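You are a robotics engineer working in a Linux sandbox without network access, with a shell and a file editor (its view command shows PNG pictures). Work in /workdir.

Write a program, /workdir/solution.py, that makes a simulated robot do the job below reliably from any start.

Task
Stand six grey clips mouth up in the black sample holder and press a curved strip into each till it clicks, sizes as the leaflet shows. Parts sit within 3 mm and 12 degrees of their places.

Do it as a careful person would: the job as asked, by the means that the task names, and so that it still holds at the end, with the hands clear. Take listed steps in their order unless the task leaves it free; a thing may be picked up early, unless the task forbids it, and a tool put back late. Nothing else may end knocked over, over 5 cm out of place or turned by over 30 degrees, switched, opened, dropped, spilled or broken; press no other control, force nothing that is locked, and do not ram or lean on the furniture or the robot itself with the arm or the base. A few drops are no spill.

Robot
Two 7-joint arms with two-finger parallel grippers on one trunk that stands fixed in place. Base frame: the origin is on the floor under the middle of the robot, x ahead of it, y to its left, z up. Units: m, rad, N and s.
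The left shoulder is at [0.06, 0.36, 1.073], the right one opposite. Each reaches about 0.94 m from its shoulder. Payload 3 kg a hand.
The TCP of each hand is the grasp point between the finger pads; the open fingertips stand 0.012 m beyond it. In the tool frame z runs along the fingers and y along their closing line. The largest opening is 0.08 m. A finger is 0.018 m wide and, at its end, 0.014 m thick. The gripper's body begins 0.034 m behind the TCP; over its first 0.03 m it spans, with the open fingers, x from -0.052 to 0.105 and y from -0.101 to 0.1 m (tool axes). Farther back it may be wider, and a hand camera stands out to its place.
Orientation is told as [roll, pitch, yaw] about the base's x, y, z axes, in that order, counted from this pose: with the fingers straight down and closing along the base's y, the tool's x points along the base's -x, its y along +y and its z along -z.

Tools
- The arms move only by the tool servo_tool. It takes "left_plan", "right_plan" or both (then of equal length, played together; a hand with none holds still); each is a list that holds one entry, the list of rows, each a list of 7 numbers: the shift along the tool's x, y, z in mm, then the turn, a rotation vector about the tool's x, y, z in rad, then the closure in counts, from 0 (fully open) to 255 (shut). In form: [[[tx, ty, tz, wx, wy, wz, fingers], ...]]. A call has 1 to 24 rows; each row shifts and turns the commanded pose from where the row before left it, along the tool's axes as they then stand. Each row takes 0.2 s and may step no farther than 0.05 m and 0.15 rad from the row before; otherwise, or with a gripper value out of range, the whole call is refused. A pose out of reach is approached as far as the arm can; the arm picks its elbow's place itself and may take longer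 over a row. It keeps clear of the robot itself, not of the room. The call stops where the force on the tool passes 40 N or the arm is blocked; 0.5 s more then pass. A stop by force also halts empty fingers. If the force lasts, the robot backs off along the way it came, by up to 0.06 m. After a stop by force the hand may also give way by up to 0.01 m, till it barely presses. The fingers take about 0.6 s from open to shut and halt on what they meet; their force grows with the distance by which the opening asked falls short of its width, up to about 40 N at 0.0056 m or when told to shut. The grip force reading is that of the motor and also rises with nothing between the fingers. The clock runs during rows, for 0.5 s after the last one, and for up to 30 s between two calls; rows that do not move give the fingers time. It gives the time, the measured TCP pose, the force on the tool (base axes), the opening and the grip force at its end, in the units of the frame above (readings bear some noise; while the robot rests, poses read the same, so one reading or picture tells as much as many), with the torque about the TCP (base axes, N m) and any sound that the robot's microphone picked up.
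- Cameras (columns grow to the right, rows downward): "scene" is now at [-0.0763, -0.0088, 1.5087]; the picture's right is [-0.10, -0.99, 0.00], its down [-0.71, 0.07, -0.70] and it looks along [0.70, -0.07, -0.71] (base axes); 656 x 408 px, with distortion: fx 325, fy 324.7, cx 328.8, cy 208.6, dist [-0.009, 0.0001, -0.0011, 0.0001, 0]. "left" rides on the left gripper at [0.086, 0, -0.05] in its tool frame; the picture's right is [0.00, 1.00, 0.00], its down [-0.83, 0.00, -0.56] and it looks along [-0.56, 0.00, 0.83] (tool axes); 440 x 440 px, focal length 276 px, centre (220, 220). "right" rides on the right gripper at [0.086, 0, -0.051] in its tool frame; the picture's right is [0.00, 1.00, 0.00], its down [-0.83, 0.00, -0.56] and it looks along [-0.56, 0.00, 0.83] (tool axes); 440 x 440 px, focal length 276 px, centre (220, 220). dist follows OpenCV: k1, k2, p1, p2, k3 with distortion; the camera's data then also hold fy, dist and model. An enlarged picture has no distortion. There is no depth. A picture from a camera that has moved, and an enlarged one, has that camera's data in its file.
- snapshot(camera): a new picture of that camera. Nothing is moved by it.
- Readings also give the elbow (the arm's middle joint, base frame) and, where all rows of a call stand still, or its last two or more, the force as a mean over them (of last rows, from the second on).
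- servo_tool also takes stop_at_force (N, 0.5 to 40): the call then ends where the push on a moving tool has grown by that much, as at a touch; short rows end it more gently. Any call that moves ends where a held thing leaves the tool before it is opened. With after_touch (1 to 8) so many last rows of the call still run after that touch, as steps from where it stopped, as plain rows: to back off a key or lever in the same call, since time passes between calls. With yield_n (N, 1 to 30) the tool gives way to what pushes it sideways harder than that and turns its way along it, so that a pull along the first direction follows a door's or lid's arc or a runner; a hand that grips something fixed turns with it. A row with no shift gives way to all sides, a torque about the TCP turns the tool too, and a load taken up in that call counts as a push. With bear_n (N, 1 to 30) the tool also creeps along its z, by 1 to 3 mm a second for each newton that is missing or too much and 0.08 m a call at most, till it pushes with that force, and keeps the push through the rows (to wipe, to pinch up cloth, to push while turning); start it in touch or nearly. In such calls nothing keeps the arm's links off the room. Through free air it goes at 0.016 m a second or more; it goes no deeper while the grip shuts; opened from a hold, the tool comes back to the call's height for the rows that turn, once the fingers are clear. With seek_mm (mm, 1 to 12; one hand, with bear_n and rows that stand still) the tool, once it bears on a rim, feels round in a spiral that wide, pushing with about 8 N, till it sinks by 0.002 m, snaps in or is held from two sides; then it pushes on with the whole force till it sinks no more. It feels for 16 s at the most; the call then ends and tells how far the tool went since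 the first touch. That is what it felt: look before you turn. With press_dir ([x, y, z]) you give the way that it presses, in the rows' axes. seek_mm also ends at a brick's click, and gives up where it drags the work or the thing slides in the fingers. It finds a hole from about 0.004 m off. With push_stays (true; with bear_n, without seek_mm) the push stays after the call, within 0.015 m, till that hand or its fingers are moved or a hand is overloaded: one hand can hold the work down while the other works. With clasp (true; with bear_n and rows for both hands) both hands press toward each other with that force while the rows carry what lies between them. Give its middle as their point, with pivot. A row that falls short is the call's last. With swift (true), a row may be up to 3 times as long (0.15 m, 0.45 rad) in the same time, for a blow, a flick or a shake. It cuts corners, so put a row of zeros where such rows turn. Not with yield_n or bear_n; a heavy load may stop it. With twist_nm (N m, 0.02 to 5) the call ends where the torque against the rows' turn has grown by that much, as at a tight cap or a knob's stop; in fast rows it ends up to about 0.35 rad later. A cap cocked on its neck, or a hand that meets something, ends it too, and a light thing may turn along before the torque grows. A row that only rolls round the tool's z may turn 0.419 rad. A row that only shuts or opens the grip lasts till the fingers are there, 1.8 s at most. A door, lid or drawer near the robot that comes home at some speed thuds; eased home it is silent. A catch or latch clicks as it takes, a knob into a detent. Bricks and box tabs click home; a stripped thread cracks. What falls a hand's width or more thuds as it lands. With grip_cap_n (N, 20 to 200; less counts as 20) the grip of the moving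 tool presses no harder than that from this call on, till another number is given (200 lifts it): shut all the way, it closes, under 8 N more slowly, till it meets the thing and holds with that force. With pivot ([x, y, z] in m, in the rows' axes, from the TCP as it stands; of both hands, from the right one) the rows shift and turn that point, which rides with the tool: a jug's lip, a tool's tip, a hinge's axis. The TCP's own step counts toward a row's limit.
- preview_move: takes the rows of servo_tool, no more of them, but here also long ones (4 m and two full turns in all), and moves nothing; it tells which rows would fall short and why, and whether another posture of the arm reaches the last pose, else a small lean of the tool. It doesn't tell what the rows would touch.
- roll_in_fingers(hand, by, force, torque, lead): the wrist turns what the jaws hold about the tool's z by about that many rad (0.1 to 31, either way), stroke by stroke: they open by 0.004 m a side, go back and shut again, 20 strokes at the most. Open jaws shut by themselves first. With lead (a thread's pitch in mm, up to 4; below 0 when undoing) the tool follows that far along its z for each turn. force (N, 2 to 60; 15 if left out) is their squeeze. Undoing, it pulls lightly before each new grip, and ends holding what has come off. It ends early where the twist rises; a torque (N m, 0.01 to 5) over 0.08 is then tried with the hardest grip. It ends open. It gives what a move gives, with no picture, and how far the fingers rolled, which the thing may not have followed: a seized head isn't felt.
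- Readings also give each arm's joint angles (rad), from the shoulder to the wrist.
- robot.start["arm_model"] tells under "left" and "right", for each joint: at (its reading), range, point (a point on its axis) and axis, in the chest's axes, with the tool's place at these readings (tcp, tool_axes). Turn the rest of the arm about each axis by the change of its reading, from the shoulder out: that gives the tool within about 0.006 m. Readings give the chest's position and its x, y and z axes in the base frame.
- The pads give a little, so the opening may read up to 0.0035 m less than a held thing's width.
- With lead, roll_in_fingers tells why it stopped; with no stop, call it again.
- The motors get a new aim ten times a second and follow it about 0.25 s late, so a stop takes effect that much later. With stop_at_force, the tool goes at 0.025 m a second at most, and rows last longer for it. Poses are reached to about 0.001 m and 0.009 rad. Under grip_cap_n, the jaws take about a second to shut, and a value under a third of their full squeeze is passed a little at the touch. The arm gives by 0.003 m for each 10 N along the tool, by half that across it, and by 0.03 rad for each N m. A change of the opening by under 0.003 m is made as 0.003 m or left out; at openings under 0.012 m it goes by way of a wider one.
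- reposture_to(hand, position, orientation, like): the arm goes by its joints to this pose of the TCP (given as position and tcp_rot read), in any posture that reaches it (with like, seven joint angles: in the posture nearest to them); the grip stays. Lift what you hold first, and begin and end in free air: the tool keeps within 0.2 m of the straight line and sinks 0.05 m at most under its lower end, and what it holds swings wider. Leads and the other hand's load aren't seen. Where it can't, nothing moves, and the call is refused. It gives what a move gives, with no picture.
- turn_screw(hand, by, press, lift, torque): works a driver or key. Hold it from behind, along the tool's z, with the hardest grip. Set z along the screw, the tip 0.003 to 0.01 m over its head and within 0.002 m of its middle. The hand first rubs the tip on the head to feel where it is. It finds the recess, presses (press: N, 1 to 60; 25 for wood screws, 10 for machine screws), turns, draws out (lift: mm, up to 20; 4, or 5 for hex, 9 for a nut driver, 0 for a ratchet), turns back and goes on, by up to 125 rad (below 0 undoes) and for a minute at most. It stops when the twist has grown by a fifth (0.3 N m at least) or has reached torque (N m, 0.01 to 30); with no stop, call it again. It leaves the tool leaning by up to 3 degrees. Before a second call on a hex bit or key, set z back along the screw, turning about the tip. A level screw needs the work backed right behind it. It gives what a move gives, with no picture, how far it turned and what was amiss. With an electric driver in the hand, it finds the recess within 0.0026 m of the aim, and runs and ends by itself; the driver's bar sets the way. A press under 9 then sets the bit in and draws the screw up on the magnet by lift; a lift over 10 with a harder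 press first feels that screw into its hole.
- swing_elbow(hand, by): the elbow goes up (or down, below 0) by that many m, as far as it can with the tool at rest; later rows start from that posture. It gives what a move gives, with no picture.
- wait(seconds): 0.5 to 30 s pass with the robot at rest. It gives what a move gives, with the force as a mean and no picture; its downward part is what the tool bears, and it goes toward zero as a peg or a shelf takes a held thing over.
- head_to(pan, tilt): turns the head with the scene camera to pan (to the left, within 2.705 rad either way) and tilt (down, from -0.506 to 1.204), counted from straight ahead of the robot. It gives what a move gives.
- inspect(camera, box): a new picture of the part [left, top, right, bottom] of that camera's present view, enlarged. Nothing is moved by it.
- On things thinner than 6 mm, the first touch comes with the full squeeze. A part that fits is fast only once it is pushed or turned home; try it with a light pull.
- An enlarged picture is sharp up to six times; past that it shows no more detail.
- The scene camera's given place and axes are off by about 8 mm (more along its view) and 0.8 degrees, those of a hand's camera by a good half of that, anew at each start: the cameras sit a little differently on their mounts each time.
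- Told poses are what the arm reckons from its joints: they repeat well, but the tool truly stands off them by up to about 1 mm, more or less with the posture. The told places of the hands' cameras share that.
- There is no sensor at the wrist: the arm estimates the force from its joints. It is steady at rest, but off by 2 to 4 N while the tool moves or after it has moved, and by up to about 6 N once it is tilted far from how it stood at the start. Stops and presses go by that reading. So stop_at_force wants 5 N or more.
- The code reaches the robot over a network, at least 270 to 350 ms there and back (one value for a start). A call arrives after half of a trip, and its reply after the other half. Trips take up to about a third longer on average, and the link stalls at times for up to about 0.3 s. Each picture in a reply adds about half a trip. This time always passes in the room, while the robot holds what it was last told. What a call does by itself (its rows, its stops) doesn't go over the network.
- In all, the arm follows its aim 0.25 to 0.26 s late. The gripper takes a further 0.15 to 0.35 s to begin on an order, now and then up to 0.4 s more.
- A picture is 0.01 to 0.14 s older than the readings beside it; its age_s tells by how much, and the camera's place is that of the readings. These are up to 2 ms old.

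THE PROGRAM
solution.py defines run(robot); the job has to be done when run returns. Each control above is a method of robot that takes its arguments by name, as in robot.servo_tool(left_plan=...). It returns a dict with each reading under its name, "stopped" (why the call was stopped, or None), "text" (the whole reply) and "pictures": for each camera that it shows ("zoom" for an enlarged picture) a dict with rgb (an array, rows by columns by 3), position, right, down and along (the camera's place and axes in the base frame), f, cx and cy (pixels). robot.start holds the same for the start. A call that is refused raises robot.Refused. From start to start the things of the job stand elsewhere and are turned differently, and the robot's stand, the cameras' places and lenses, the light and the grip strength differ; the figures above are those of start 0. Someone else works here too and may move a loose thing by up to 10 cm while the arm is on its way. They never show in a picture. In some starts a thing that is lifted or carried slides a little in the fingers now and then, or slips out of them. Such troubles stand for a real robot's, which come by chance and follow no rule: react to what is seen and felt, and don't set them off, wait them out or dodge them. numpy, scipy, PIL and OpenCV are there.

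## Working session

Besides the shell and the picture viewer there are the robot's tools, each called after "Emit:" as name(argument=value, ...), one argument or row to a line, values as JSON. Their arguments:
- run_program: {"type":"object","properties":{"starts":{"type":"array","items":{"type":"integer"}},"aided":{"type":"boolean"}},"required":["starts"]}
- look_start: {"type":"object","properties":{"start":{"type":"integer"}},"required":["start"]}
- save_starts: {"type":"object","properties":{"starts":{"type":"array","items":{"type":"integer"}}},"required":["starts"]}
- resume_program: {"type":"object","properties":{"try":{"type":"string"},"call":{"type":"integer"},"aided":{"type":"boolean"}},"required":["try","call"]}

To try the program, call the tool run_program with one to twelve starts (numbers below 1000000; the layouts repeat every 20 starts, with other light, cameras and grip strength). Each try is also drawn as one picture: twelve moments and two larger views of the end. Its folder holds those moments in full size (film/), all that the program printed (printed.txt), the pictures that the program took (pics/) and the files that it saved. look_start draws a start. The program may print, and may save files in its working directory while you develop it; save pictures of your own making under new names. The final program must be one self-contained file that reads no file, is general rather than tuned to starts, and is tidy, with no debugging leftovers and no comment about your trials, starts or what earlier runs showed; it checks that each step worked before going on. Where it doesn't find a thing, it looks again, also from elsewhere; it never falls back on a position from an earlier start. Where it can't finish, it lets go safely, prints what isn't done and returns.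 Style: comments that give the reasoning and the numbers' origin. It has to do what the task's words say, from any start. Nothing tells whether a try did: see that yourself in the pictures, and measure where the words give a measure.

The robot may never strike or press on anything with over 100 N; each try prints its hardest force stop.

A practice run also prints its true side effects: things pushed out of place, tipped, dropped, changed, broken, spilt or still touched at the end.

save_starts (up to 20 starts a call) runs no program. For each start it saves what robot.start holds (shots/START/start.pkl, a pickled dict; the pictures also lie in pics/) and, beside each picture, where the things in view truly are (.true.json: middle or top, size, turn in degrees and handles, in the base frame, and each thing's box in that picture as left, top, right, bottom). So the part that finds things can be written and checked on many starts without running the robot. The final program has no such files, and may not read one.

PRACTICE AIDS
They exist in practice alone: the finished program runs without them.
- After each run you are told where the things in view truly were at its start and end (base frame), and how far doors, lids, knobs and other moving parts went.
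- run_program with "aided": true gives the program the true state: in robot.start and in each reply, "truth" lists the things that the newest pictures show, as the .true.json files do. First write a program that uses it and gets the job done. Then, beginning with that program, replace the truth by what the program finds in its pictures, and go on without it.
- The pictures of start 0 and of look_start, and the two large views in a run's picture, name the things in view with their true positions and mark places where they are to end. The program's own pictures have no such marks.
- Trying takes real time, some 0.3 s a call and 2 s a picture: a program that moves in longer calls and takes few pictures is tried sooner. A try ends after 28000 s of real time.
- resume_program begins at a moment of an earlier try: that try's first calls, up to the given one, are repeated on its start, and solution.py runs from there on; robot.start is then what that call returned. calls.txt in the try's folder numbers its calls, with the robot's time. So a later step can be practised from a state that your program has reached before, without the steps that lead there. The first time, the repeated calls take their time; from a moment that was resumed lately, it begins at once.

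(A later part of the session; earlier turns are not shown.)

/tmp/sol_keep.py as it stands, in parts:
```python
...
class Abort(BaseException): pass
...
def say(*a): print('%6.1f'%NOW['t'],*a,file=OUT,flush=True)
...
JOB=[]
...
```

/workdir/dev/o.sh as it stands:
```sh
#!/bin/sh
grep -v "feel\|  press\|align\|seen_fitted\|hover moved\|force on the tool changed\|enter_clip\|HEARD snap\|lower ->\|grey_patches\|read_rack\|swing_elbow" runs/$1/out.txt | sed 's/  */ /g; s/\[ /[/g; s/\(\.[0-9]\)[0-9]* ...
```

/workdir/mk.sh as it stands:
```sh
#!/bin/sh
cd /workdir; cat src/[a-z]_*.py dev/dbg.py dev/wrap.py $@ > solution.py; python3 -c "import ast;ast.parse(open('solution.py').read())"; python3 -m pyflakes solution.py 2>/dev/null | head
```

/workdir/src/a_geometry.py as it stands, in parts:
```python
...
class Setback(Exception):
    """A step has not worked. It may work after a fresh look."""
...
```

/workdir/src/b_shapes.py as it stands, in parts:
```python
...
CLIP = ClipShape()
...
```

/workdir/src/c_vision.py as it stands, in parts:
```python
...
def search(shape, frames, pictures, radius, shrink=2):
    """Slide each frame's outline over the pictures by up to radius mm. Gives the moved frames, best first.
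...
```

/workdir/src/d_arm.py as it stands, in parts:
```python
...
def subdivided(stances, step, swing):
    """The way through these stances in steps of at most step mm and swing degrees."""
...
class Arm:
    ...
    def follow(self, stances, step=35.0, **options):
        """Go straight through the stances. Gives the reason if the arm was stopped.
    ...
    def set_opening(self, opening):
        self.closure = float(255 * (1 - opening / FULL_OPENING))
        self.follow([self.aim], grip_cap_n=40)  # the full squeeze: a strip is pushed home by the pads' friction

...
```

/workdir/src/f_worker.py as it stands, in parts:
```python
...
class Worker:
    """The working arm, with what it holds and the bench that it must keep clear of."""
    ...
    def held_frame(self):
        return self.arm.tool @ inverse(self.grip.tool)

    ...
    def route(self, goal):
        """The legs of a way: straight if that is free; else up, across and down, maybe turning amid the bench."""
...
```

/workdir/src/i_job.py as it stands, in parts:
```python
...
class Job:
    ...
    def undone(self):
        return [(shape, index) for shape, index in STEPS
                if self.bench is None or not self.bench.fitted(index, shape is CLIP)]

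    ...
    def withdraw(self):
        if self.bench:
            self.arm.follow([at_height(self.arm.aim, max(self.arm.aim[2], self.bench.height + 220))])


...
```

```bash
cd /workdir; cat > /tmp/t.py <<'EOF'
import glob,re,numpy as np
ok,bad,sk=[],[],[]
for f in sorted(glob.glob('runs/0[234]*_start*/out.txt')):
    if int(f[5:8])<25: continue
    L=open(f).read().split('\n')
    for i,l in enumerate(L):
        m=re.search(r'lower -> ([\d.]+)/13.8 .*foot \[(.*?)\]',l)
        if m:
            v=np.array(m.group(2).split(),float)
            al=[x for x in L[i-3:i] if 'align' in x]; e=np.array(re.search(r'\[(.*?)\]',al[-1]).group(1).split(),float) if al else np.zeros(3)
            (ok if v[2]<2 else bad).append([*v,*-e[:2]])
        m=re.search(r'SEEK  foot \[(.*?)\]',l)
        if m:
            v=np.array(m.group(1).split(),float)
            if abs(v[0])<10: sk.append(v)
np.set_printoptions(precision=2,suppress=True,linewidth=150)
for n,a in(('ok',ok),('rim',bad),('seek',sk)):
    a=np.array(a); print(n,len(a),a.mean(0),a.std(0))
ok,bad=np.array(ok),np.array(bad)
for c,n in((3,'x aimed'),(4,'y aimed')):
  for lo in np.arange(-0.6,0.6,0.2):
    print(n,'%.1f'%lo,((ok[:,c]>=lo)&(ok[:,c]<lo+.2)).sum(),((bad[:,c]>=lo)&(bad[:,c]<lo+.2)).sum())
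print(np.sort(bad[:,2]))
EOF
python3 /tmp/t.py
```

```text
ok 78 [-0.01 -0.01 -0.01 -0.09 -0.03] [0.33 0.28 0.16 0.28 0.3 ]
rim 63 [0.09 0.06 5.17 0.11 0.09] [0.36 0.33 0.45 0.31 0.35]
seek 63 [-0.71 -0.25 -0.  ] [0.39 0.34 0.22]
x aimed -0.6 11 5
x aimed -0.4 16 7
x aimed -0.2 22 8
x aimed 0.0 17 17
x aimed 0.2 6 15
x aimed 0.4 5 11
y aimed -0.6 10 5
y aimed -0.4 18 12
y aimed -0.2 13 10
y aimed 0.0 19 10
y aimed 0.2 13 11
y aimed 0.4 4 11
[4.4  4.61 4.62 4.69 4.72 4.72 4.73 4.74 4.75 4.75 4.81 4.82 4.82 4.83 4.83 4.9  4.91 4.92 4.92 4.92 4.93 4.94 4.95 4.95 5.01 5.01 5.01 5.01 5.01
 5.02 5.02 5.13 5.13 5.16 5.17 5.2  5.2  5.21 5.23 5.24 5.24 5.31 5.32 5.32 5.32 5.4  5.4  5.41 5.43 5.45 5.45 5.53 5.53 5.53 5.54 5.6  5.62 5.62
 5.63 5.64 5.93 6.11 7.5 ]
```

```bash
cd /workdir; cat > /tmp/t.py <<'EOF'
import glob,re,numpy as np
np.set_printoptions(precision=0,suppress=True,linewidth=150)
n=0;picks={'clip':0,'strip':0}
for f in sorted(glob.glob('runs/0[1234]*_start*/out.txt')):
    if int(f[5:8])<15: continue
    L=open(f).read().split('\n')
    for i,l in enumerate(L):
        if 'pick -> ' in l: picks['strip' if re.search(r'w=[67]\.',l) else 'clip']+=1
        if 'STOP' in l and 'held thing left' in l:
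            p=np.array(re.search(r'\[(.*?)\]',l).group(1).split(),float)
            pk=[x for x in L[:i] if 'pick -> ' in x][-1]
            ex=[x for x in L[i:] if 'examine' in x and '=> None' not in x][:1]
            q=np.array(re.search(r' at \[(.*?)\]',ex[0]).group(1).split(),float) if ex else None
            p0=np.array(re.search(r'\[(.*?)\]',pk).group(1).split(),float)
            print(f[5:16],l[:6],'dt %.1f'%(float(l[:6])-float(pk[:6])),re.search(r'w=[\d.]+',pk).group(0),'from',p0,'at',p,'to',q,'dist',None if q is None else round(np.linalg.norm((q-p)[:2])), re.search(r'row \d+',L[i+1]).group(0) if 'row' in L[i+1] else '')
print(picks)
EOF
python3 /tmp/t.py
```

```text
020_start3/  559.8 dt 22.9 w=13.9 from [637.  42. 747.] at [ 710. -190.  792.] to [ 696. -189.  755.] dist 14 row 4
025_start2/  350.0 dt 2.8 w=13.8 from [567.  -6. 747.] at [587. -56. 781.] to [575. -23. 742.] dist 35 row 9
025_start9/  327.7 dt 37.8 w=13.3 from [ 717. -205.  747.] at [682.  36. 774.] to [682.  32. 747.] dist 3 
029_start18  366.2 dt 6.6 w=13.6 from [ 616. -209.  742.] at [ 516. -243.  781.] to [ 507. -245.  742.] dist 9 row 24
029_start18  367.1 dt 7.5 w=13.6 from [ 616. -209.  742.] at [ 516. -243.  785.] to [ 507. -245.  742.] dist 9 
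030_start0/  347.5 dt 3.0 w=13.6 from [600. -29. 746.] at [ 674. -235.  779.] to [ 647. -175.  742.] dist 66 row 10
030_start3/  282.4 dt 5.2 w=13.4 from [ 799. -239.  747.] at [ 724. -178.  797.] to [ 763. -188.  747.] dist 40 row 21
030_start5/  212.6 dt 15.2 w=13.8 from [ 575. -106.  755.] at [559.  -9. 792.] to [509.  -9. 747.] dist 50 row 3
035_start10  171.0 dt 12.8 w=13.9 from [658. -35. 747.] at [610. -12. 788.] to [607. -12. 761.] dist 3 row 1
035_start10  622.4 dt 5.1 w=13.6 from [ 493. -103.  747.] at [ 568. -141.  780.] to [ 559. -126.  742.] dist 17 row 21
035_start10  706.6 dt 2.3 w=13.3 from [ 558. -126.  742.] at [ 524. -187.  782.] to [ 600. -245.  744.] dist 96 row 7
035_start10  807.3 dt 6.0 w=13.9 from [ 543. -253.  747.] at [ 592. -157.  779.] to [ 588. -166.  755.] dist 10 row 24
040_start50  234.2 dt 4.0 w=13.6 from [670.  39. 746.] at [639. -24. 795.] to [670.  41. 747.] dist 72 row 15
040_start56  208.6 dt 4.8 w=13.4 from [516. -84. 747.] at [544. -45. 781.] to [525. -46. 750.] dist 19 row 17
040_start56  408.0 dt 2.0 w=13.4 from [625.  66. 747.] at [606.  24. 798.] to [615.  68. 742.] dist 45 row 5
040_start56  523.1 dt 6.0 w=13.4 from [492.  49. 747.] at [ 539. -167.  795.] to [ 515. -161.  742.] dist 24 row 24
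{'clip': 292, 'strip': 169}
```

```bash
cd /workdir; cat > /tmp/t.py <<'EOF'
import glob,re,numpy as np
np.set_printoptions(precision=1,suppress=True,linewidth=150)
for f in sorted(glob.glob('runs/0[1234]*_start*/out.txt')):
    if int(f[5:8])<20: continue
    L=open(f).read().split('\n'); o=[]
    for i,l in enumerate(L):
        m=re.search(r'(feel_foot|hover) moved by \[(.*?)\].* w ([\d.]+)',l)
        if m:
            v=np.array(m.group(2).split(),float)
            if abs(v[:3]).max()>1.8 or abs(v[3:]).max()>5: o.append(f"{l[:6].strip()} {m.group(1)[0]} {'S' if float(m.group(3))<9 else 'C'} {v[[0,1,2,3,4]]}")
        if 'STOP' in l and 'held thing left' in l: o.append(l[:6].strip()+' LOST')
    if o: print(f[5:16],'; '.join(o))
EOF
python3 /tmp/t.py
```

```text
020_start1/ 124.2 h C [ 0.7  2.8  0.1  0.7 -0.2]; 491.2 h C [ 0.9  2.5 -0.   0.2 -0.1]; 527.6 h C [ 0.9  2.7 -0.   0.   0.1]
020_start3/ 131.8 h C [ 0.5 -2.9  0.1  0.4 -0.2]; 213.5 h C [ 0.4 -2.5  0.   0.3 -0.1]; 388.8 h C [ 0.4 -2.4  0.   0.  -0.2]; 480.8 h C [ 0.5 -2.3  0.   0.2  0.2]; 516.2 h C [-0.   2.5 -0.  -0.2  0.1]; 559.8 LOST
023_start1/ 125.3 h C [ 1.2  3.7  0.   0.9 -0.1]; 242.4 h C [0.8 2.8 0.1 0.3 0.4]; 320.6 h C [ 0.9  2.5 -0.   0.1 -0.4]; 357.8 h C [ 0.8  3.  -0.   0.3 -0.1]; 673.1 h S [-1.  -0.3  0.1  0.1  8. ]; 682.6 h S [-0.3  0.3  0.1 -0.1 -5.7]; 691.4 h S [-0.7 -0.2  0.1 -0.1  9.4]; 769.1 h S [-3.6  0.1  0.1  0.2 11.5]; 974.7 h S [-1.8 -1.  -0.   0.2  0.8]
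025_start2/ 129.9 h C [ 0.6 -2.5  0.   0.2 -0.1]; 207.2 h C [ 0.4 -2.6  0.   0.  -0. ]; 350.0 LOST; 719.6 h S [-2.4 -0.1  0.   0.2  0. ]
025_start4/ 154.6 h C [-0.1 -2.3  0.1  0.1  0.5]; 288.0 h C [ 0.3 -4.1  0.   0.  -0.1]; 360.6 h C [-0.3 -2.9 -0.   0.2  0. ]
025_start6/ 178.5 h C [-0.5 -1.9  0.   0.2  0.1]; 287.6 h C [-0.1 -2.  -0.   0.2  0.1]
025_start9/ 327.7 LOST
029_start14 120.6 h C [-0.3 -2.3  0.  -0.  -0.1]; 160.9 h C [-0.5 -1.9 -0.   0.2 -0.2]; 206.2 h C [-0.4 -2.2 -0.   0.1 -0.1]; 273.3 h C [-0.5 -2.7  0.   0.2 -0. ]; 384.0 h C [-0.8 -2.9  0.   0.2 -0.1]
029_start15 156.4 h C [ 0.2 -2.8  0.   0.1 -0. ]; 254.3 h C [ 0.3 -3.7  0.   0.1  0. ]; 351.2 h C [-0.2 -2.6  0.   0.1  0.2]; 604.1 h S [-4.2 -0.1  0.  -0.4  0. ]
029_start18 268.7 h C [ 1.2 -2.2 -0.   0.3 -0. ]; 366.2 LOST; 367.1 LOST
030_start0/ 242.1 h C [ 0.3 -1.9  0.1  0.2 -0.6]; 347.5 LOST; 457.1 h C [-0.1  1.9  0.   0.5  0.1]; 721.6 h S [ 2.   0.1  0.1  1.4 -0. ]
030_start3/ 135.3 h C [ 0.4 -2.8 -0.  -0.  -0.1]; 178.1 h C [ 0.5 -2.9 -0.   0.1 -0.1]; 282.4 LOST; 703.8 h S [-2.6  0.  -0.  -0.1  0. ]
030_start5/ 212.6 LOST; 400.5 h C [ 0.3 -2.1 -0.   0.   0.1]; 705.4 h S [-2.1 -0.6  0.  -0.3  0. ]
030_start7/ 237.4 h C [-0.2  1.9  0.   0.   0. ]
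030_start8/ 131.9 h C [ 0.5  2.1  0.   0.3 -0.3]; 166.9 h C [ 0.6  1.9  0.   0.4 -0.1]; 253.2 h C [0.5 2.1 0.  0.2 0. ]; 519.1 h S [-2.  -0.2  0.   0.2  0. ]
030_start9/ 385.5 h C [-0.3  1.9  0.   0.1 -0. ]
033_start0/ 597.7 h S [-6.  -0.4  0.  -0.2 -0. ]; 607.0 h S [ 8.8  0.2 -0.  -0.1  0. ]; 617.4 h S [-5.3 -0.3  0.   0.   0. ]; 741.9 f S [-0.   0.  -2.8  0.   0. ]
035_start10 171.0 LOST; 622.4 LOST; 706.6 LOST; 807.3 LOST
040_start50 234.2 LOST
040_start52 298.9 h C [ 0.1 -3.4  0.   0.2  0.1]; 341.2 h C [-0.2 -3.5  0.   0.3 -0.1]; 379.8 h C [-0.2 -2.4  0.1  0.3 -0.6]; 627.7 h S [-2.4 -0.1  0.1 -1.   0. ]
040_start56 208.6 LOST; 408.0 LOST; 523.1 LOST
```

```bash
cd /workdir; cat > dev/x_moving.py <<'EOF'
# dev only: every clip falls once, on the move, somewhere on its first way; ends before the strips
MAX_SETBACKS,MAX_TIME=22,2500
import random,sys
DROPPED=set()
_tr=Worker.travel
def tr(self,goal):
    job=JOB[-1] if JOB else None
    if self.part and job and (key:=job.undone()[0][1]) not in DROPPED:
        DROPPED.add(key); legs=self.route(goal); way=subdivided([self.arm.aim,*legs[0]],3,1e3)
        n=int(random.uniform(0.05,0.9)*(len(way)-1)); self.arm.follow(way[1:n+1:11]+[way[n]])
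        say('INJECT drop from',self.held_frame[:3,3]-self.bench.holder[:3,3])
        self.arm.closure=255*(1-(self.grip.pinch.width+5)/80); self.arm.follow([way[-1]]); self.arm.set_opening(0)
        raise Setback('injected')
    return _tr(self,goal)
Worker.travel=tr
_adv2=Job.advance
def adv2(self,shape,*a):
    if shape is not CLIP: self.withdraw(); raise Abort('clips done')
    return _adv2(self,shape,*a)
Job.advance=adv2
EOF
./mk.sh dev/x_moving.py
```

```text
(no output)
```

Emit:
run_program(
  starts=[2,3,4,5],
)

```text
start 2: the program ran to its end; ended at 830 s after 561 calls; force stops 1, the hardest at 40 N; side effects: none; picture: runs/041_start2/film.png
truly, at the start (base frame, m): upright grey clip middle [0.579, 0.019, 0.747], turned 180.0 degrees; upright grey clip middle [0.575, -0.317, 0.747], turned -142.0 degrees; upright grey clip middle [0.711, -0.371, 0.747], turned 24.0 degrees; upright grey clip middle [0.691, -0.057, 0.742], turned -90.0 degrees; upright grey clip middle [0.691, -0.139, 0.742], turned 74.0 degrees; upright grey clip middle [0.714, -0.16, 0.747], turned 38.0 degrees; short sample strip middle [0.762, -0.204, 0.762], turned -90.0 degrees; short sample strip middle [0.762, -0.096, 0.762], turned -90.0 degrees; medium sample strip middle [0.767, -0.24, 0.765], turned -90.0 degrees; medium sample strip middle [0.767, -0.132, 0.765], turned -90.0 degrees; long sample strip middle [0.775, -0.06, 0.768], turned -90.0 degrees; long sample strip middle [0.775, -0.168, 0.768], turned -90.0 degrees; white sample box lid flap middle [0.545, 0.11, 0.741], turned to 0.0 degrees (shut 90.0, open 0.0); white sample box lid middle [0.545, 0.206, 0.741], turned to 0.0 degrees (shut 90.0, open 0.0); white sample box right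 lid wing middle [0.429, 0.203, 0.741], turned to 0.0 degrees (shut 90.0, open 0.0); white sample box left lid wing middle [0.66, 0.203, 0.741], turned to 0.0 degrees (shut 90.0, open 0.0)
truly, at the end (base frame, m): upright grey clip middle [0.66, -0.239, 0.755], turned -91.0 degrees; upright grey clip middle [0.66, -0.096, 0.755], turned -90.0 degrees; upright grey clip middle [0.66, -0.132, 0.755], turned -90.0 degrees; upright grey clip middle [0.66, -0.204, 0.755], turned -90.0 degrees; upright grey clip middle [0.66, -0.167, 0.755], turned -90.0 degrees; upright grey clip middle [0.66, -0.059, 0.755], turned -90.0 degrees; short sample strip middle [0.762, -0.204, 0.762], turned -90.0 degrees; short sample strip middle [0.762, -0.096, 0.762], turned -90.0 degrees; medium sample strip middle [0.767, -0.24, 0.765], turned -90.0 degrees; medium sample strip middle [0.767, -0.132, 0.765], turned -90.0 degrees; long sample strip middle [0.775, -0.06, 0.768], turned -90.0 degrees; long sample strip middle [0.775, -0.168, 0.768], turned -90.0 degrees; leaflet middle [0.899, -0.182, 0.873], turned -90.0 degrees; white sample box right side middle [0.419, 0.412, 0.741], turned to 0.0 degrees (shut 90.0, open 0.0); white sample box right front ear middle [0.419, 0.519, 0.741], turned to -0.0 degrees (shut 90.0, open 0.0); white sample box right back ear middle [0.419, 0.307, 0.741], turned to 0.0 degrees (shut 90.0, open 0.0)
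truly, parts that move: white sample box lid flap turns from 90 (shut) to 0 (open) degrees: 0 at the start, 0 to 0 on the way, 0 at the end; white sample box lid turns from 90 (shut) to 0 (open) degrees: 0 at the start, 0 to 0 on the way, 0 at the end; white sample box right lid wing turns from 90 (shut) to 0 (open) degrees: 0 at the start, 0 to 0 on the way, 0 at the end; white sample box left lid wing turns from 90 (shut) to 0 (open) degrees: 0 at the start, 0 to 0 on the way, 0 at the end; white sample box right side turns from 90 (shut) to 0 (open) degrees: 0 at the start, 0 to 0 on the way, 0 at the end; white sample box right front ear turns from 90 (shut) to 0 (open) degrees: -0 at the start, -0 to -0 on the way, -0 at the end; white sample box right back ear turns from 90 (shut) to 0 (open) degrees: 0 at the start, 0 to 0 on the way, 0 at the end

start 3: the program ran to its end; ended at 940 s after 592 calls; force stops 0; side effects: none; picture: runs/041_start3/film.png
truly, at the start (base frame, m): upright grey clip middle [0.76, -0.111, 0.747], turned 128.0 degrees; upright grey clip middle [0.742, 0.03, 0.747], turned 104.0 degrees; upright grey clip middle [0.588, -0.142, 0.747], turned -149.0 degrees; upright grey clip middle [0.637, 0.043, 0.747], turned -107.0 degrees; upright grey clip middle [0.664, -0.252, 0.747], turned -57.0 degrees; upright grey clip middle [0.8, -0.24, 0.747], turned 100.0 degrees; short sample strip middle [0.812, -0.154, 0.762], turned -90.0 degrees; short sample strip middle [0.812, -0.046, 0.762], turned -90.0 degrees; medium sample strip middle [0.817, -0.19, 0.765], turned -90.0 degrees; medium sample strip middle [0.817, -0.082, 0.765], turned -90.0 degrees; long sample strip middle [0.825, -0.01, 0.768],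 turned -90.0 degrees; long sample strip middle [0.825, -0.118, 0.768], turned -90.0 degrees; white sample box right lid wing middle [0.479, 0.253, 0.741], turned to 0.0 degrees (shut 90.0, open 0.0); white sample box lid middle [0.595, 0.256, 0.741], turned to 0.0 degrees (shut 90.0, open 0.0); white sample box lid flap middle [0.595, 0.16, 0.741], turned to 0.0 degrees (shut 90.0, open 0.0); white sample box right back ear middle [0.469, 0.357, 0.741], turned to 0.0 degrees (shut 90.0, open 0.0)
truly, at the end (base frame, m): upright grey clip middle [0.71, -0.154, 0.755], turned -90.0 degrees; upright grey clip middle [0.71, -0.19, 0.755], turned -89.0 degrees; upright grey clip middle [0.71, -0.046, 0.755], turned -90.0 degrees; upright grey clip middle [0.71, -0.01, 0.755], turned -90.0 degrees; upright grey clip middle [0.71, -0.082, 0.755], turned -90.0 degrees; upright grey clip middle [0.71, -0.118, 0.755], turned -89.0 degrees; short sample strip middle [0.812, -0.154, 0.762], turned -90.0 degrees; short sample strip middle [0.812, -0.046, 0.762], turned -90.0 degrees; medium sample strip middle [0.817, -0.19, 0.765], turned -90.0 degrees; medium sample strip middle [0.817, -0.082, 0.765], turned -90.0 degrees; long sample strip middle [0.825, -0.01, 0.768], turned -90.0 degrees; long sample strip middle [0.825, -0.118, 0.768], turned -90.0 degrees; leaflet middle [0.944, -0.13, 0.873], turned -90.0 degrees; white sample box right side middle [0.469, 0.462, 0.741], turned to 0.0 degrees (shut 90.0, open 0.0); white sample box right back ear middle [0.469, 0.357, 0.741], turned to 0.0 degrees (shut 90.0, open 0.0); white sample box right front ear middle [0.469, 0.569, 0.741], turned to -0.0 degrees (shut 90.0, open 0.0)
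truly, parts that move: white sample box right lid wing turns from 90 (shut) to 0 (open) degrees: 0 at the start, 0 to 0 on the way, 0 at the end; white sample box lid turns from 90 (shut) to 0 (open) degrees: 0 at the start, 0 to 0 on the way, 0 at the end; white sample box lid flap turns from 90 (shut) to 0 (open) degrees: 0 at the start, 0 to 0 on the way, 0 at the end; white sample box right back ear turns from 90 (shut) to 0 (open) degrees: 0 at the start, 0 to 0 on the way, 0 at the end; white sample box right side turns from 90 (shut) to 0 (open) degrees: 0 at the start, 0 to 0 on the way, 0 at the end; white sample box right front ear turns from 90 (shut) to 0 (open) degrees: -0 at the start, -0 to -0 on the way, -0 at the end; white sample box left lid wing turns from 90 (shut) to 0 (open) degrees: 0 at the start, 0 to 0 on the way, 0 at the end

start 4: the program ran to its end; ended at 735 s after 516 calls; force stops 0; side effects: none; picture: runs/041_start4/film.png
truly, at the start (base frame, m): upright grey clip middle [0.469, 0.055, 0.747], turned 71.0 degrees; upright grey clip middle [0.657, 0.008, 0.747], turned 92.0 degrees; upright grey clip middle [0.468, -0.144, 0.747], turned -61.0 degrees; upright grey clip middle [0.594, -0.322, 0.747], turned -75.0 degrees; upright grey clip middle [0.655, -0.259, 0.747], turned -169.0 degrees; upright grey clip middle [0.623, 0.022, 0.748], turned 27.0 degrees; short sample strip middle [0.712, -0.154, 0.762], turned -90.0 degrees; short sample strip middle [0.712, -0.046, 0.762], turned -90.0 degrees; medium sample strip middle [0.717, -0.19, 0.765], turned -90.0 degrees; medium sample strip middle [0.717, -0.082, 0.765], turned -90.0 degrees; long sample strip middle [0.725, -0.01, 0.768],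 turned -90.0 degrees; long sample strip middle [0.725, -0.118, 0.768], turned -90.0 degrees; white sample box lid flap middle [0.495, 0.16, 0.741], turned to 0.0 degrees (shut 90.0, open 0.0); white sample box left lid wing middle [0.61, 0.253, 0.741], turned to 0.0 degrees (shut 90.0, open 0.0); white sample box lid middle [0.495, 0.256, 0.741], turned to 0.0 degrees (shut 90.0, open 0.0); yellow packet middle [0.7, 0.252, 0.75], turned -85.0 degrees
truly, at the end (base frame, m): upright grey clip middle [0.61, -0.082, 0.755], turned -90.0 degrees; upright grey clip middle [0.61, -0.01, 0.755], turned -90.0 degrees; upright grey clip middle [0.61, -0.046, 0.755], turned -90.0 degrees; upright grey clip middle [0.61, -0.118, 0.755], turned -90.0 degrees; upright grey clip middle [0.61, -0.154, 0.755], turned -90.0 degrees; upright grey clip middle [0.61, -0.19, 0.755], turned -90.0 degrees; short sample strip middle [0.712, -0.154, 0.762], turned -90.0 degrees; short sample strip middle [0.712, -0.046, 0.762], turned -90.0 degrees; medium sample strip middle [0.717, -0.19, 0.765], turned -90.0 degrees; medium sample strip middle [0.717, -0.082, 0.765], turned -90.0 degrees; long sample strip middle [0.725, -0.01, 0.768], turned -90.0 degrees; long sample strip middle [0.725, -0.118, 0.768], turned -90.0 degrees; leaflet middle [0.844, -0.13, 0.873], turned -90.0 degrees; white sample box right side middle [0.369, 0.462, 0.741], turned to 0.0 degrees (shut 90.0, open 0.0); white sample box right back ear middle [0.369, 0.357, 0.741], turned to 0.0 degrees (shut 90.0, open 0.0); white sample box middle [0.495, 0.462, 0.741], turned -180.0 degrees
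truly, parts that move: white sample box lid flap turns from 90 (shut) to 0 (open) degrees: 0 at the start, 0 to 0 on the way, 0 at the end; white sample box left lid wing turns from 90 (shut) to 0 (open) degrees: 0 at the start, 0 to 0 on the way, 0 at the end; white sample box lid turns from 90 (shut) to 0 (open) degrees: 0 at the start, 0 to 0 on the way, 0 at the end; white sample box right side turns from 90 (shut) to 0 (open) degrees: 0 at the start, 0 to 0 on the way, 0 at the end; white sample box right back ear turns from 90 (shut) to 0 (open) degrees: 0 at the start, 0 to 0 on the way, 0 at the end; white sample box back wall turns from 90 (shut) to 0 (open) degrees: -0 at the start, -0 to -0 on the way, -0 at the end; white sample box right lid wing turns from 90 (shut) to 0 (open) degrees: 0 at the start, 0 to 0 on the way, 0 at the end

start 5: the program ran to its end; ended at 1236 s after 778 calls; force stops 0; side effects: none; picture: runs/041_start5/film.png
truly, at the start (base frame, m): upright grey clip middle [0.62, -0.087, 0.747], turned -73.0 degrees; upright grey clip middle [0.575, -0.157, 0.755], turned 78.0 degrees; upright grey clip middle [0.604, 0.061, 0.747], turned -5.0 degrees; upright grey clip middle [0.575, -0.104, 0.755], turned 147.0 degrees; upright grey clip middle [0.642, -0.313, 0.747], turned 100.0 degrees; upright grey clip middle [0.428, 0.009, 0.747], turned 79.0 degrees; short sample strip middle [0.662, -0.154, 0.762], turned -90.0 degrees; short sample strip middle [0.662, -0.046, 0.762], turned -90.0 degrees; medium sample strip middle [0.667, -0.19, 0.765], turned -90.0 degrees; medium sample strip middle [0.667, -0.082, 0.765], turned -90.0 degrees; long sample strip middle [0.675, -0.01, 0.768], turned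 -90.0 degrees; long sample strip middle [0.675, -0.118, 0.768], turned -90.0 degrees; white sample box lid flap middle [0.445, 0.159, 0.741], turned to 0.0 degrees (shut 90.0, open 0.0); white sample box lid middle [0.445, 0.255, 0.741], turned to 0.0 degrees (shut 90.0, open 0.0); white sample box left lid wing middle [0.56, 0.252, 0.741], turned to 0.0 degrees (shut 90.0, open 0.0); yellow packet middle [0.65, 0.252, 0.75], turned -85.0 degrees
truly, at the end (base frame, m): upright grey clip middle [0.56, -0.118, 0.755], turned -90.0 degrees; upright grey clip middle [0.56, -0.01, 0.755], turned -90.0 degrees; upright grey clip middle [0.56, -0.046, 0.755], turned -90.0 degrees; upright grey clip middle [0.56, -0.154, 0.755], turned -91.0 degrees; upright grey clip middle [0.56, -0.082, 0.755], turned -90.0 degrees; upright grey clip middle [0.56, -0.19, 0.755], turned -90.0 degrees; short sample strip middle [0.662, -0.154, 0.762], turned -90.0 degrees; short sample strip middle [0.662, -0.046, 0.762], turned -90.0 degrees; medium sample strip middle [0.667, -0.19, 0.765], turned -90.0 degrees; medium sample strip middle [0.667, -0.082, 0.765], turned -90.0 degrees; long sample strip middle [0.675, -0.01, 0.768], turned -90.0 degrees; long sample strip middle [0.675, -0.118, 0.768], turned -90.0 degrees; leaflet middle [0.794, -0.13, 0.873], turned -90.0 degrees; white sample box middle [0.445, 0.462, 0.741], turned -180.0 degrees; white sample box back wall middle [0.445, 0.356, 0.741], turned to -0.0 degrees (shut 90.0, open 0.0); white sample box right side middle [0.319, 0.462, 0.741], turned to 0.0 degrees (shut 90.0, open 0.0)
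truly, parts that move: white sample box lid flap turns from 90 (shut) to 0 (open) degrees: 0 at the start, 0 to 0 on the way, 0 at the end; white sample box lid turns from 90 (shut) to 0 (open) degrees: 0 at the start, 0 to 0 on the way, 0 at the end; white sample box left lid wing turns from 90 (shut) to 0 (open) degrees: 0 at the start, 0 to 0 on the way, 0 at the end; white sample box back wall turns from 90 (shut) to 0 (open) degrees: -0 at the start, -0 to -0 on the way, -0 at the end; white sample box right side turns from 90 (shut) to 0 (open) degrees: 0 at the start, 0 to 0 on the way, 0 at the end; white sample box right back ear turns from 90 (shut) to 0 (open) degrees: 0 at the start, 0 to 0 on the way, 0 at the end; white sample box right lid wing turns from 90 (shut) to 0 (open) degrees: 0 at the start, 0 to 0 on the way, 0 at the end
```

```bash
cd /workdir; for s in 2 3 4 5; do echo "-- $s"; grep "SETBACK\|nudge\|NONE\|=> None\|ABORT" runs/041_start$s/out.txt | grep -v injected | cut -c1-170;  grep -c injected runs/041_start$s/out.txt; done; dev/o.sh 041_start5 170 | grep "examine\|INJECT\|SETBACK"
```

```text
-- 2
 829.7 ABORT clips done
6
-- 3
 695.0 SETBACK the clip is no longer where it was q 0.02
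 940.2 ABORT clips done
6
-- 4
 735.0 ABORT clips done
6
-- 5
 292.9 next_move -> clip at [567.69 -32.65 751.91] up=[-0.   -0.97  0.24] yaw=134 slack 0.0: NONE (0.1s)
 292.9 nudge_for -> clip at [567.69 -32.65 751.91] up=[-0.   -0.97  0.24] yaw=134 (array([576.69, -59.84, 761.56,   0.  ,   0.  ,   0.  ]), array([576.69, -32.65, 761.56,
 304.3 nudge -> [576.2  -47.3  796.3   -0.29  -0.11  -0.23] (0.0s)
 304.3 SETBACK no clip is found that the hand can take q 0.77
 348.1 next_move -> clip at [571.78 -25.38 750.26] up=[-0. -1.  0.] yaw=123 slack 1.5: NONE (0.2s)
 348.1 next_move -> clip at [571.78 -25.38 750.26] up=[-0. -1.  0.] yaw=123 slack 0: NONE (0.1s)
 348.1 nudge_for -> clip at [571.78 -25.38 750.26] up=[-0. -1.  0.] yaw=123 (array([574.78,   1.81, 761.56,   0.  ,   0.  ,   0.  ]), array([574.78, -25.38, 761.56,   0. 
 368.5 nudge -> [574.3  -24.   796.9    0.    -0.29   0.  ] (0.0s)
 368.5 SETBACK no clip is found that the hand can take q 0.83/632 rival 58 n=5
 727.4 next_move -> clip at [516.2  -28.7  742.26] up=[-0.  1. -0.] yaw=132 slack 0.0: NONE (0.1s)
 789.3 next_move -> clip at [516.2  -28.7  742.26] up=[-0.  1. -0.] yaw=132 slack 1.5: NONE (0.2s)
 857.3 next_move -> clip at [516.2  -28.7  742.26] up=[-0.  1. -0.] yaw=132 slack 0.0: NONE (0.1s)
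 857.3 nudge_for -> clip at [516.2  -28.7  742.26] up=[-0.  1. -0.] yaw=132 (array([516.2 ,  -1.51, 753.56,  90.  ,   0.  ,   0.  ]), array([516.2 , -28.7 , 753.56,  90. 
 871.6 nudge -> [515.4  -29.3  788.7   89.9   -0.     0.06] (0.0s)
 871.6 SETBACK no clip is found that the hand can take q 0.78
 886.3 next_move -> clip at [515.26 -48.62 742.26] up=[-0.  1. -0.] yaw=127 slack 1.5: NONE (0.2s)
 904.6 SETBACK the fingers have met something beside the clip q 0.79
 926.4 next_move -> clip at [515.37 -48.56 742.26] up=[-0.  1. -0.] yaw=127 slack 3.0: NONE (0.2s)
 944.8 SETBACK the fingers have met something beside the clip q 0.77
 966.4 next_move -> clip at [515.38 -48.6  742.26] up=[-0.  1. -0.] yaw=127 slack 4.5: NONE (0.3s)
1012.1 next_move -> clip at [507.3  -51.26 742.26] up=[-0.  1. -0.] yaw=124 slack 4.5: NONE (0.3s)
1036.6 SETBACK the right arm was stopped: stopped in row 12 (right hand): the held thing left the tool; the commanded pose is now the measured one q 0.76
1134.3 SETBACK the right arm was stopped: stopped in row 10 (right hand): the held thing left the tool; the commanded pose is now the measured one q 0.87
1235.9 ABORT clips done
6
 41.0 examine -> [603.0 63.1 745.0] => clip at [602.5 60.0 747.0] up=[0. 0. 1.] yaw=-4 q=0.8/253 rival 213 n=2 (3.7s)
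 52.5 examine -> [643.4 -313.9 745.0] => clip at [640.7 -313.9 747.0] up=[-0. -0. 1.] yaw=100 q=0.8/290 rival 0 n=2 (3.7s)
 65.2 examine -> [620.4 -85.2 745.0] => clip at [619.0 -87.2 747.0] up=[0. 0. 1.] yaw=-73 q=0.8/258 rival 214 n=2 (4.9s)
 77.5 examine -> [575.5 -157.1 745.0] => clip at [573.7 -157.6 755.0] up=[-0. -0. 1.] yaw=78 q=0.8/254 rival 0 n=2 (3.0s)
 87.7 examine -> [425.7 11.4 745.0] => clip at [426.8 8.7 747.0] up=[-0. -0. 1.] yaw=79 q=0.8/266 rival 117 n=2 (3.3s)
 133.2 examine -> [573.0 -99.3 745.0] => clip at [573.9 -104.3 755.0] up=[-0. -0. 1.] yaw=148 q=0.7/347 rival 175 n=3 (35.6s)
 166.5 INJECT drop from [-9.2 72.2 27. ]
 170.2 SETBACK injected q 0.8
 242.7 examine -> [569. -28.2 745.0] => clip at [567.6 -32.6 751.9] up=[-0. -0.9 0.2] yaw=134 q=0.8/741 rival 738 n=5 (48.3s)
 304.3 SETBACK no clip is found that the hand can take q 0.7
 348.1 examine -> [572.7 -21.8 745.0] => clip at [571.7 -25.3 750.2] up=[-0. -1. 0.] yaw=123 q=0.8/652 rival 632 n=5 (22.1s)
 368.5 SETBACK no clip is found that the hand can take q 0.8/632 rival 58 n=5
 412.1 examine -> [588.9 -54.3 745.0] => clip at [589.6 -54.7 742.2] up=[0. -1. -0.] yaw=4 q=0.8/607 rival 591 n=5 (21.7s)
 432.8 INJECT drop from [34.7 26.8 26.8 ]
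 436.1 SETBACK injected q 0.8
 516.5 INJECT drop from [-84.1 70.5 12.2 ]
 521.7 SETBACK injected q 0.8
 540.1 examine -> [516.5 -29.8 745.0] => clip at [516.2 -28.7 742.2] up=[-0. 1. -0.] yaw=132 q=0.8/256 rival 0 n=2 (3.3s)
 625.3 INJECT drop from [-81.4 131.5 36.5]
 628.5 SETBACK injected q 0.6
 667.3 examine -> [469.1 41.9 745.0] => clip at [470.3 43. 742.2] up=[-0. -1. -0.] yaw=-87 q=0.8/525 rival 490 n=4 (16.2s)
 690.8 examine -> [577.4 -57.3 745.0] => clip at [575.4 -62.0 755.0] up=[0. 0. 1.] yaw=-85 q=0.8/392 rival 328 n=3 (8.2s)
 741.2 INJECT drop from [-96.2 143.2 15.8 ]
 747.6 SETBACK injected q 0.9
 789.3 examine -> [462.0 36.2 745.0] => clip at [463.0 37.0 742.2] up=[-0. -1. -0.] yaw=-80 q=0.8/556 rival 514 n=4 (19.7s)
 871.6 SETBACK no clip is found that the hand can take q 0.7
 886.3 examine -> [515.1 -48.4 745.0] => clip at [515.2 -48.6 742.2] up=[-0. 1. -0.] yaw=127 q=0.8/254 rival 0 n=2 (4.3s)
 904.6 SETBACK the fingers have met something beside the clip q 0.7
 926.4 examine -> [514.9 -49.0 745.0] => clip at [515.3 -48.5 742.2] up=[-0. 1. -0.] yaw=127 q=0.8/248 rival 0 n=2 (5.4s)
 944.8 SETBACK the fingers have met something beside the clip q 0.7
 966.4 examine -> [514.9 -48.8 745.0] => clip at [515.3 -48.6 742.2] up=[-0. 1. -0.] yaw=127 q=0.7/235 rival 0 n=2 (4.4s)
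 987.8 INJECT drop from [-47.3 46.7 15.1]
 991.2 SETBACK injected q 0.7
1012.1 examine -> [506.7 -51.5 745.0] => clip at [507.3 -51.2 742.2] up=[-0. 1. -0.] yaw=124 q=0.8/248 rival 0 n=2 (5.3s)
1036.6 SETBACK the right arm was stopped: stopped in row 12 (right hand): the held thing left the tool; the commanded pose is now the measured one q 0.7
1055.7 examine -> [520.8 -43.6 745.0] => clip at [520.6 -43.2 742.2] up=[-0. 1. -0.] yaw=174 q=0.8/316 rival 124 n=2 (4.2s)
1134.3 SETBACK the right arm was stopped: stopped in row 10 (right hand): the held thing left the tool; the commanded pose is now the measured one q 0.8
1152.8 examine -> [504.8 4.1 745.0] => clip at [505.1 4.3 742.2] up=[0. 1. 0.] yaw=-90 q=0.8/281 rival 0 n=2 (6.0s)
```

```bash
cd /workdir; awk '$1>850 && $1<1060' runs/041_start5/out.txt | sed 's/  */ /g; s/ j \[.*//' | cut -c1-230; grep find_bench runs/041_start5/out.txt; python3 dev/show.py runs/041_start5 4 t884:1030
```

```text
 850.6 align -> [ 0.27 -0.2 0.37] (0.0s)
 852.8 STOP right [ 559.5 -153.8 767.9] [-1.1 1.2 -0.3] the force on the tool changed by as much as was asked; the comma
 852.8 lower -> 7.3/13.8 F=[-1.1 1.2 -0.3] foot [-0.27 0.09 0.13] (0.0s)
 857.3 seen_fitted -> True clip 4 q=0.78 [ 0.27 0.15 0. 0.41 -0.17 -0.58] (0.0s)
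 857.3 == STEP clip 5
 857.3 next_move -> clip at [516.2 -28.7 742.26] up=[-0. 1. -0.] yaw=132 slack 0.0: NONE (0.1s)
 857.3 nudge_for -> clip at [516.2 -28.7 742.26] up=[-0. 1. -0.] yaw=132 (array([516.2 , -1.51, 753.56, 90. , 0. , 0. ]), array([516.2 , -28.7 , 753.56, 90. , 0. , 0. ])) (0.0s)
 866.3 lower -> 34.6/35.0 F=[-1.2 0.3 2.1] (0.0s)
 871.6 nudge -> [515.4 -29.3 788.7 89.9 -0. 0.06] (0.0s)
 871.6 SETBACK no clip is found that the hand can take q 0.78
 871.6 == STEP clip 5
 875.4 grey_patches -> 3 (0.3s)
 886.3 examine -> [515.11 -48.46 745.06] => clip at [515.26 -48.62 742.26] up=[-0. 1. -0.] yaw=127 q=0.80/254 rival 0 n=2 (4.3s)
 886.3 next_move -> clip at [515.26 -48.62 742.26] up=[-0. 1. -0.] yaw=127 slack 1.5: NONE (0.2s)
 886.3 next_move -> clip at [515.26 -48.62 742.26] up=[-0. 1. -0.] yaw=127 slack 0: w=14.4 pick [509.68 -52.85 753.51 217.12 -0. 0. ] to [435.52 -54.77 753.51 179.88 0. -0. ] (0.1s)
 902.7 align -> [-0.39 0.62 -0.52] (0.0s)
 904.6 STOP right [511.7 -54.5 759.7] [-0.1 0.1 0.5] the force on the tool changed by as much as was asked; the comma
 904.6 lower -> 10.3/16.5 F=[-0.1 0.1 0.5] (0.0s)
 904.6 SETBACK the fingers have met something beside the clip q 0.79
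 907.3 == STEP clip 5
 915.5 grey_patches -> 3 (0.2s)
 926.4 examine -> [514.95 -49.08 745.06] => clip at [515.37 -48.56 742.26] up=[-0. 1. -0.] yaw=127 q=0.80/248 rival 0 n=2 (5.4s)
 926.4 next_move -> clip at [515.37 -48.56 742.26] up=[-0. 1. -0.] yaw=127 slack 3.0: NONE (0.2s)
 926.4 next_move -> clip at [515.37 -48.56 742.26] up=[-0. 1. -0.] yaw=127 slack 0: w=14.4 pick [509.78 -52.79 753.51 217.09 -0. 0. ] to [435.52 -54.77 753.51 179.88 0. -0. ] (0.1s)
 943.1 align -> [-0.64 -0.38 0.38] (0.0s)
 944.8 STOP right [512.5 -53.5 760.5] [-0.9 1.7 0.7] the force on the tool changed by as much as was asked; the comma
 944.8 lower -> 8.6/15.6 F=[-0.9 1.7 0.7] (0.0s)
 944.8 SETBACK the fingers have met something beside the clip q 0.77
 947.6 == STEP clip 5
 955.7 grey_patches -> 3 (0.3s)
 966.4 examine -> [514.95 -48.89 745.06] => clip at [515.38 -48.6 742.26] up=[-0. 1. -0.] yaw=127 q=0.78/235 rival 0 n=2 (4.4s)
 966.4 next_move -> clip at [515.38 -48.6 742.26] up=[-0. 1. -0.] yaw=127 slack 4.5: NONE (0.3s)
 966.4 next_move -> clip at [515.38 -48.6 742.26] up=[-0. 1. -0.] yaw=127 slack 0: w=14.4 pick [509.8 -52.82 753.51 217.1 -0. 0. ] to [435.52 -54.77 753.51 179.88 0. -0. ] (0.1s)
 982.2 align -> [-0.25 -0.18 0.48] (0.0s)
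 983.9 lower -> 15.4/15.5 F=[-0.6 1.3 2.2] (0.0s)
 986.5 pick -> q=0.76 [517.08 -49.74 742.26] w=13.2 dev [ 0.03 0. -0.22 0. 0.24 0. ]
 987.8 INJECT drop from [-47.39 46.71 15.17]
 991.2 SETBACK injected q 0.76
 994.3 == STEP clip 5
1001.5 grey_patches -> 2 (0.3s)
1012.1 examine -> [506.72 -51.52 745.06] => clip at [507.3 -51.26 742.26] up=[-0. 1. -0.] yaw=124 q=0.80/248 rival 0 n=2 (5.3s)
1012.1 next_move -> clip at [507.3 -51.26 742.26] up=[-0. 1. -0.] yaw=124 slack 4.5: NONE (0.3s)
1012.1 next_move -> clip at [507.3 -51.26 742.26] up=[-0. 1. -0.] yaw=124 slack 0: w=14.4 pick [509.8 -49.59 753.51 213.73 -0. 0. ] to [439.52 -54.78 753.51 -0.12 0. -0. ] (0.1s)
1028.6 align -> [-0.22 -0.37 0.23] (0.0s)
1030.3 lower -> 15.4/15.8 F=[-0.4 0.5 3.1] (0.0s)
1033.2 pick -> q=0.76 [508.93 -52.21 742.26] w=13.2 dev [ 0.95 0. -0.57 0. -0.19 0. ]
1036.6 STOP right [488.4 -52.5 780.6] [-0.6 1.1 1.4] : the held thing left the tool; the commanded pose is now the mea
1036.6 SETBACK the right arm was stopped: stopped in row 12 (right hand): the held thing left the tool; the commanded pose is now the measured one q 0.76
1039.6 == STEP clip 5
1044.8 grey_patches -> 3 (0.3s)
1055.7 examine -> [520.86 -43.61 745.06] => clip at [520.61 -43.27 742.26] up=[-0. 1. -0.] yaw=174 q=0.85/316 rival 124 n=2 (4.2s)
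1055.7 next_move -> clip at [520.61 -43.27 742.26] up=[-0. 1. -0.] yaw=174 slack 4.5: w=13.9 pick [514.65 -42.59 753.51 173.51 0. 0. ] to [467.75 51.16 753.51 89.88 -0. -0. ] (0.2s)
  12.7 find_bench -> [ 558.98 -100.11  748.06] yaw -0.12 lim [-156.56 -369.93  137.46  189.85] mount [-2.6   2.21 -2.58  0.1  -0.38  0.14] (1.0s)
35
```

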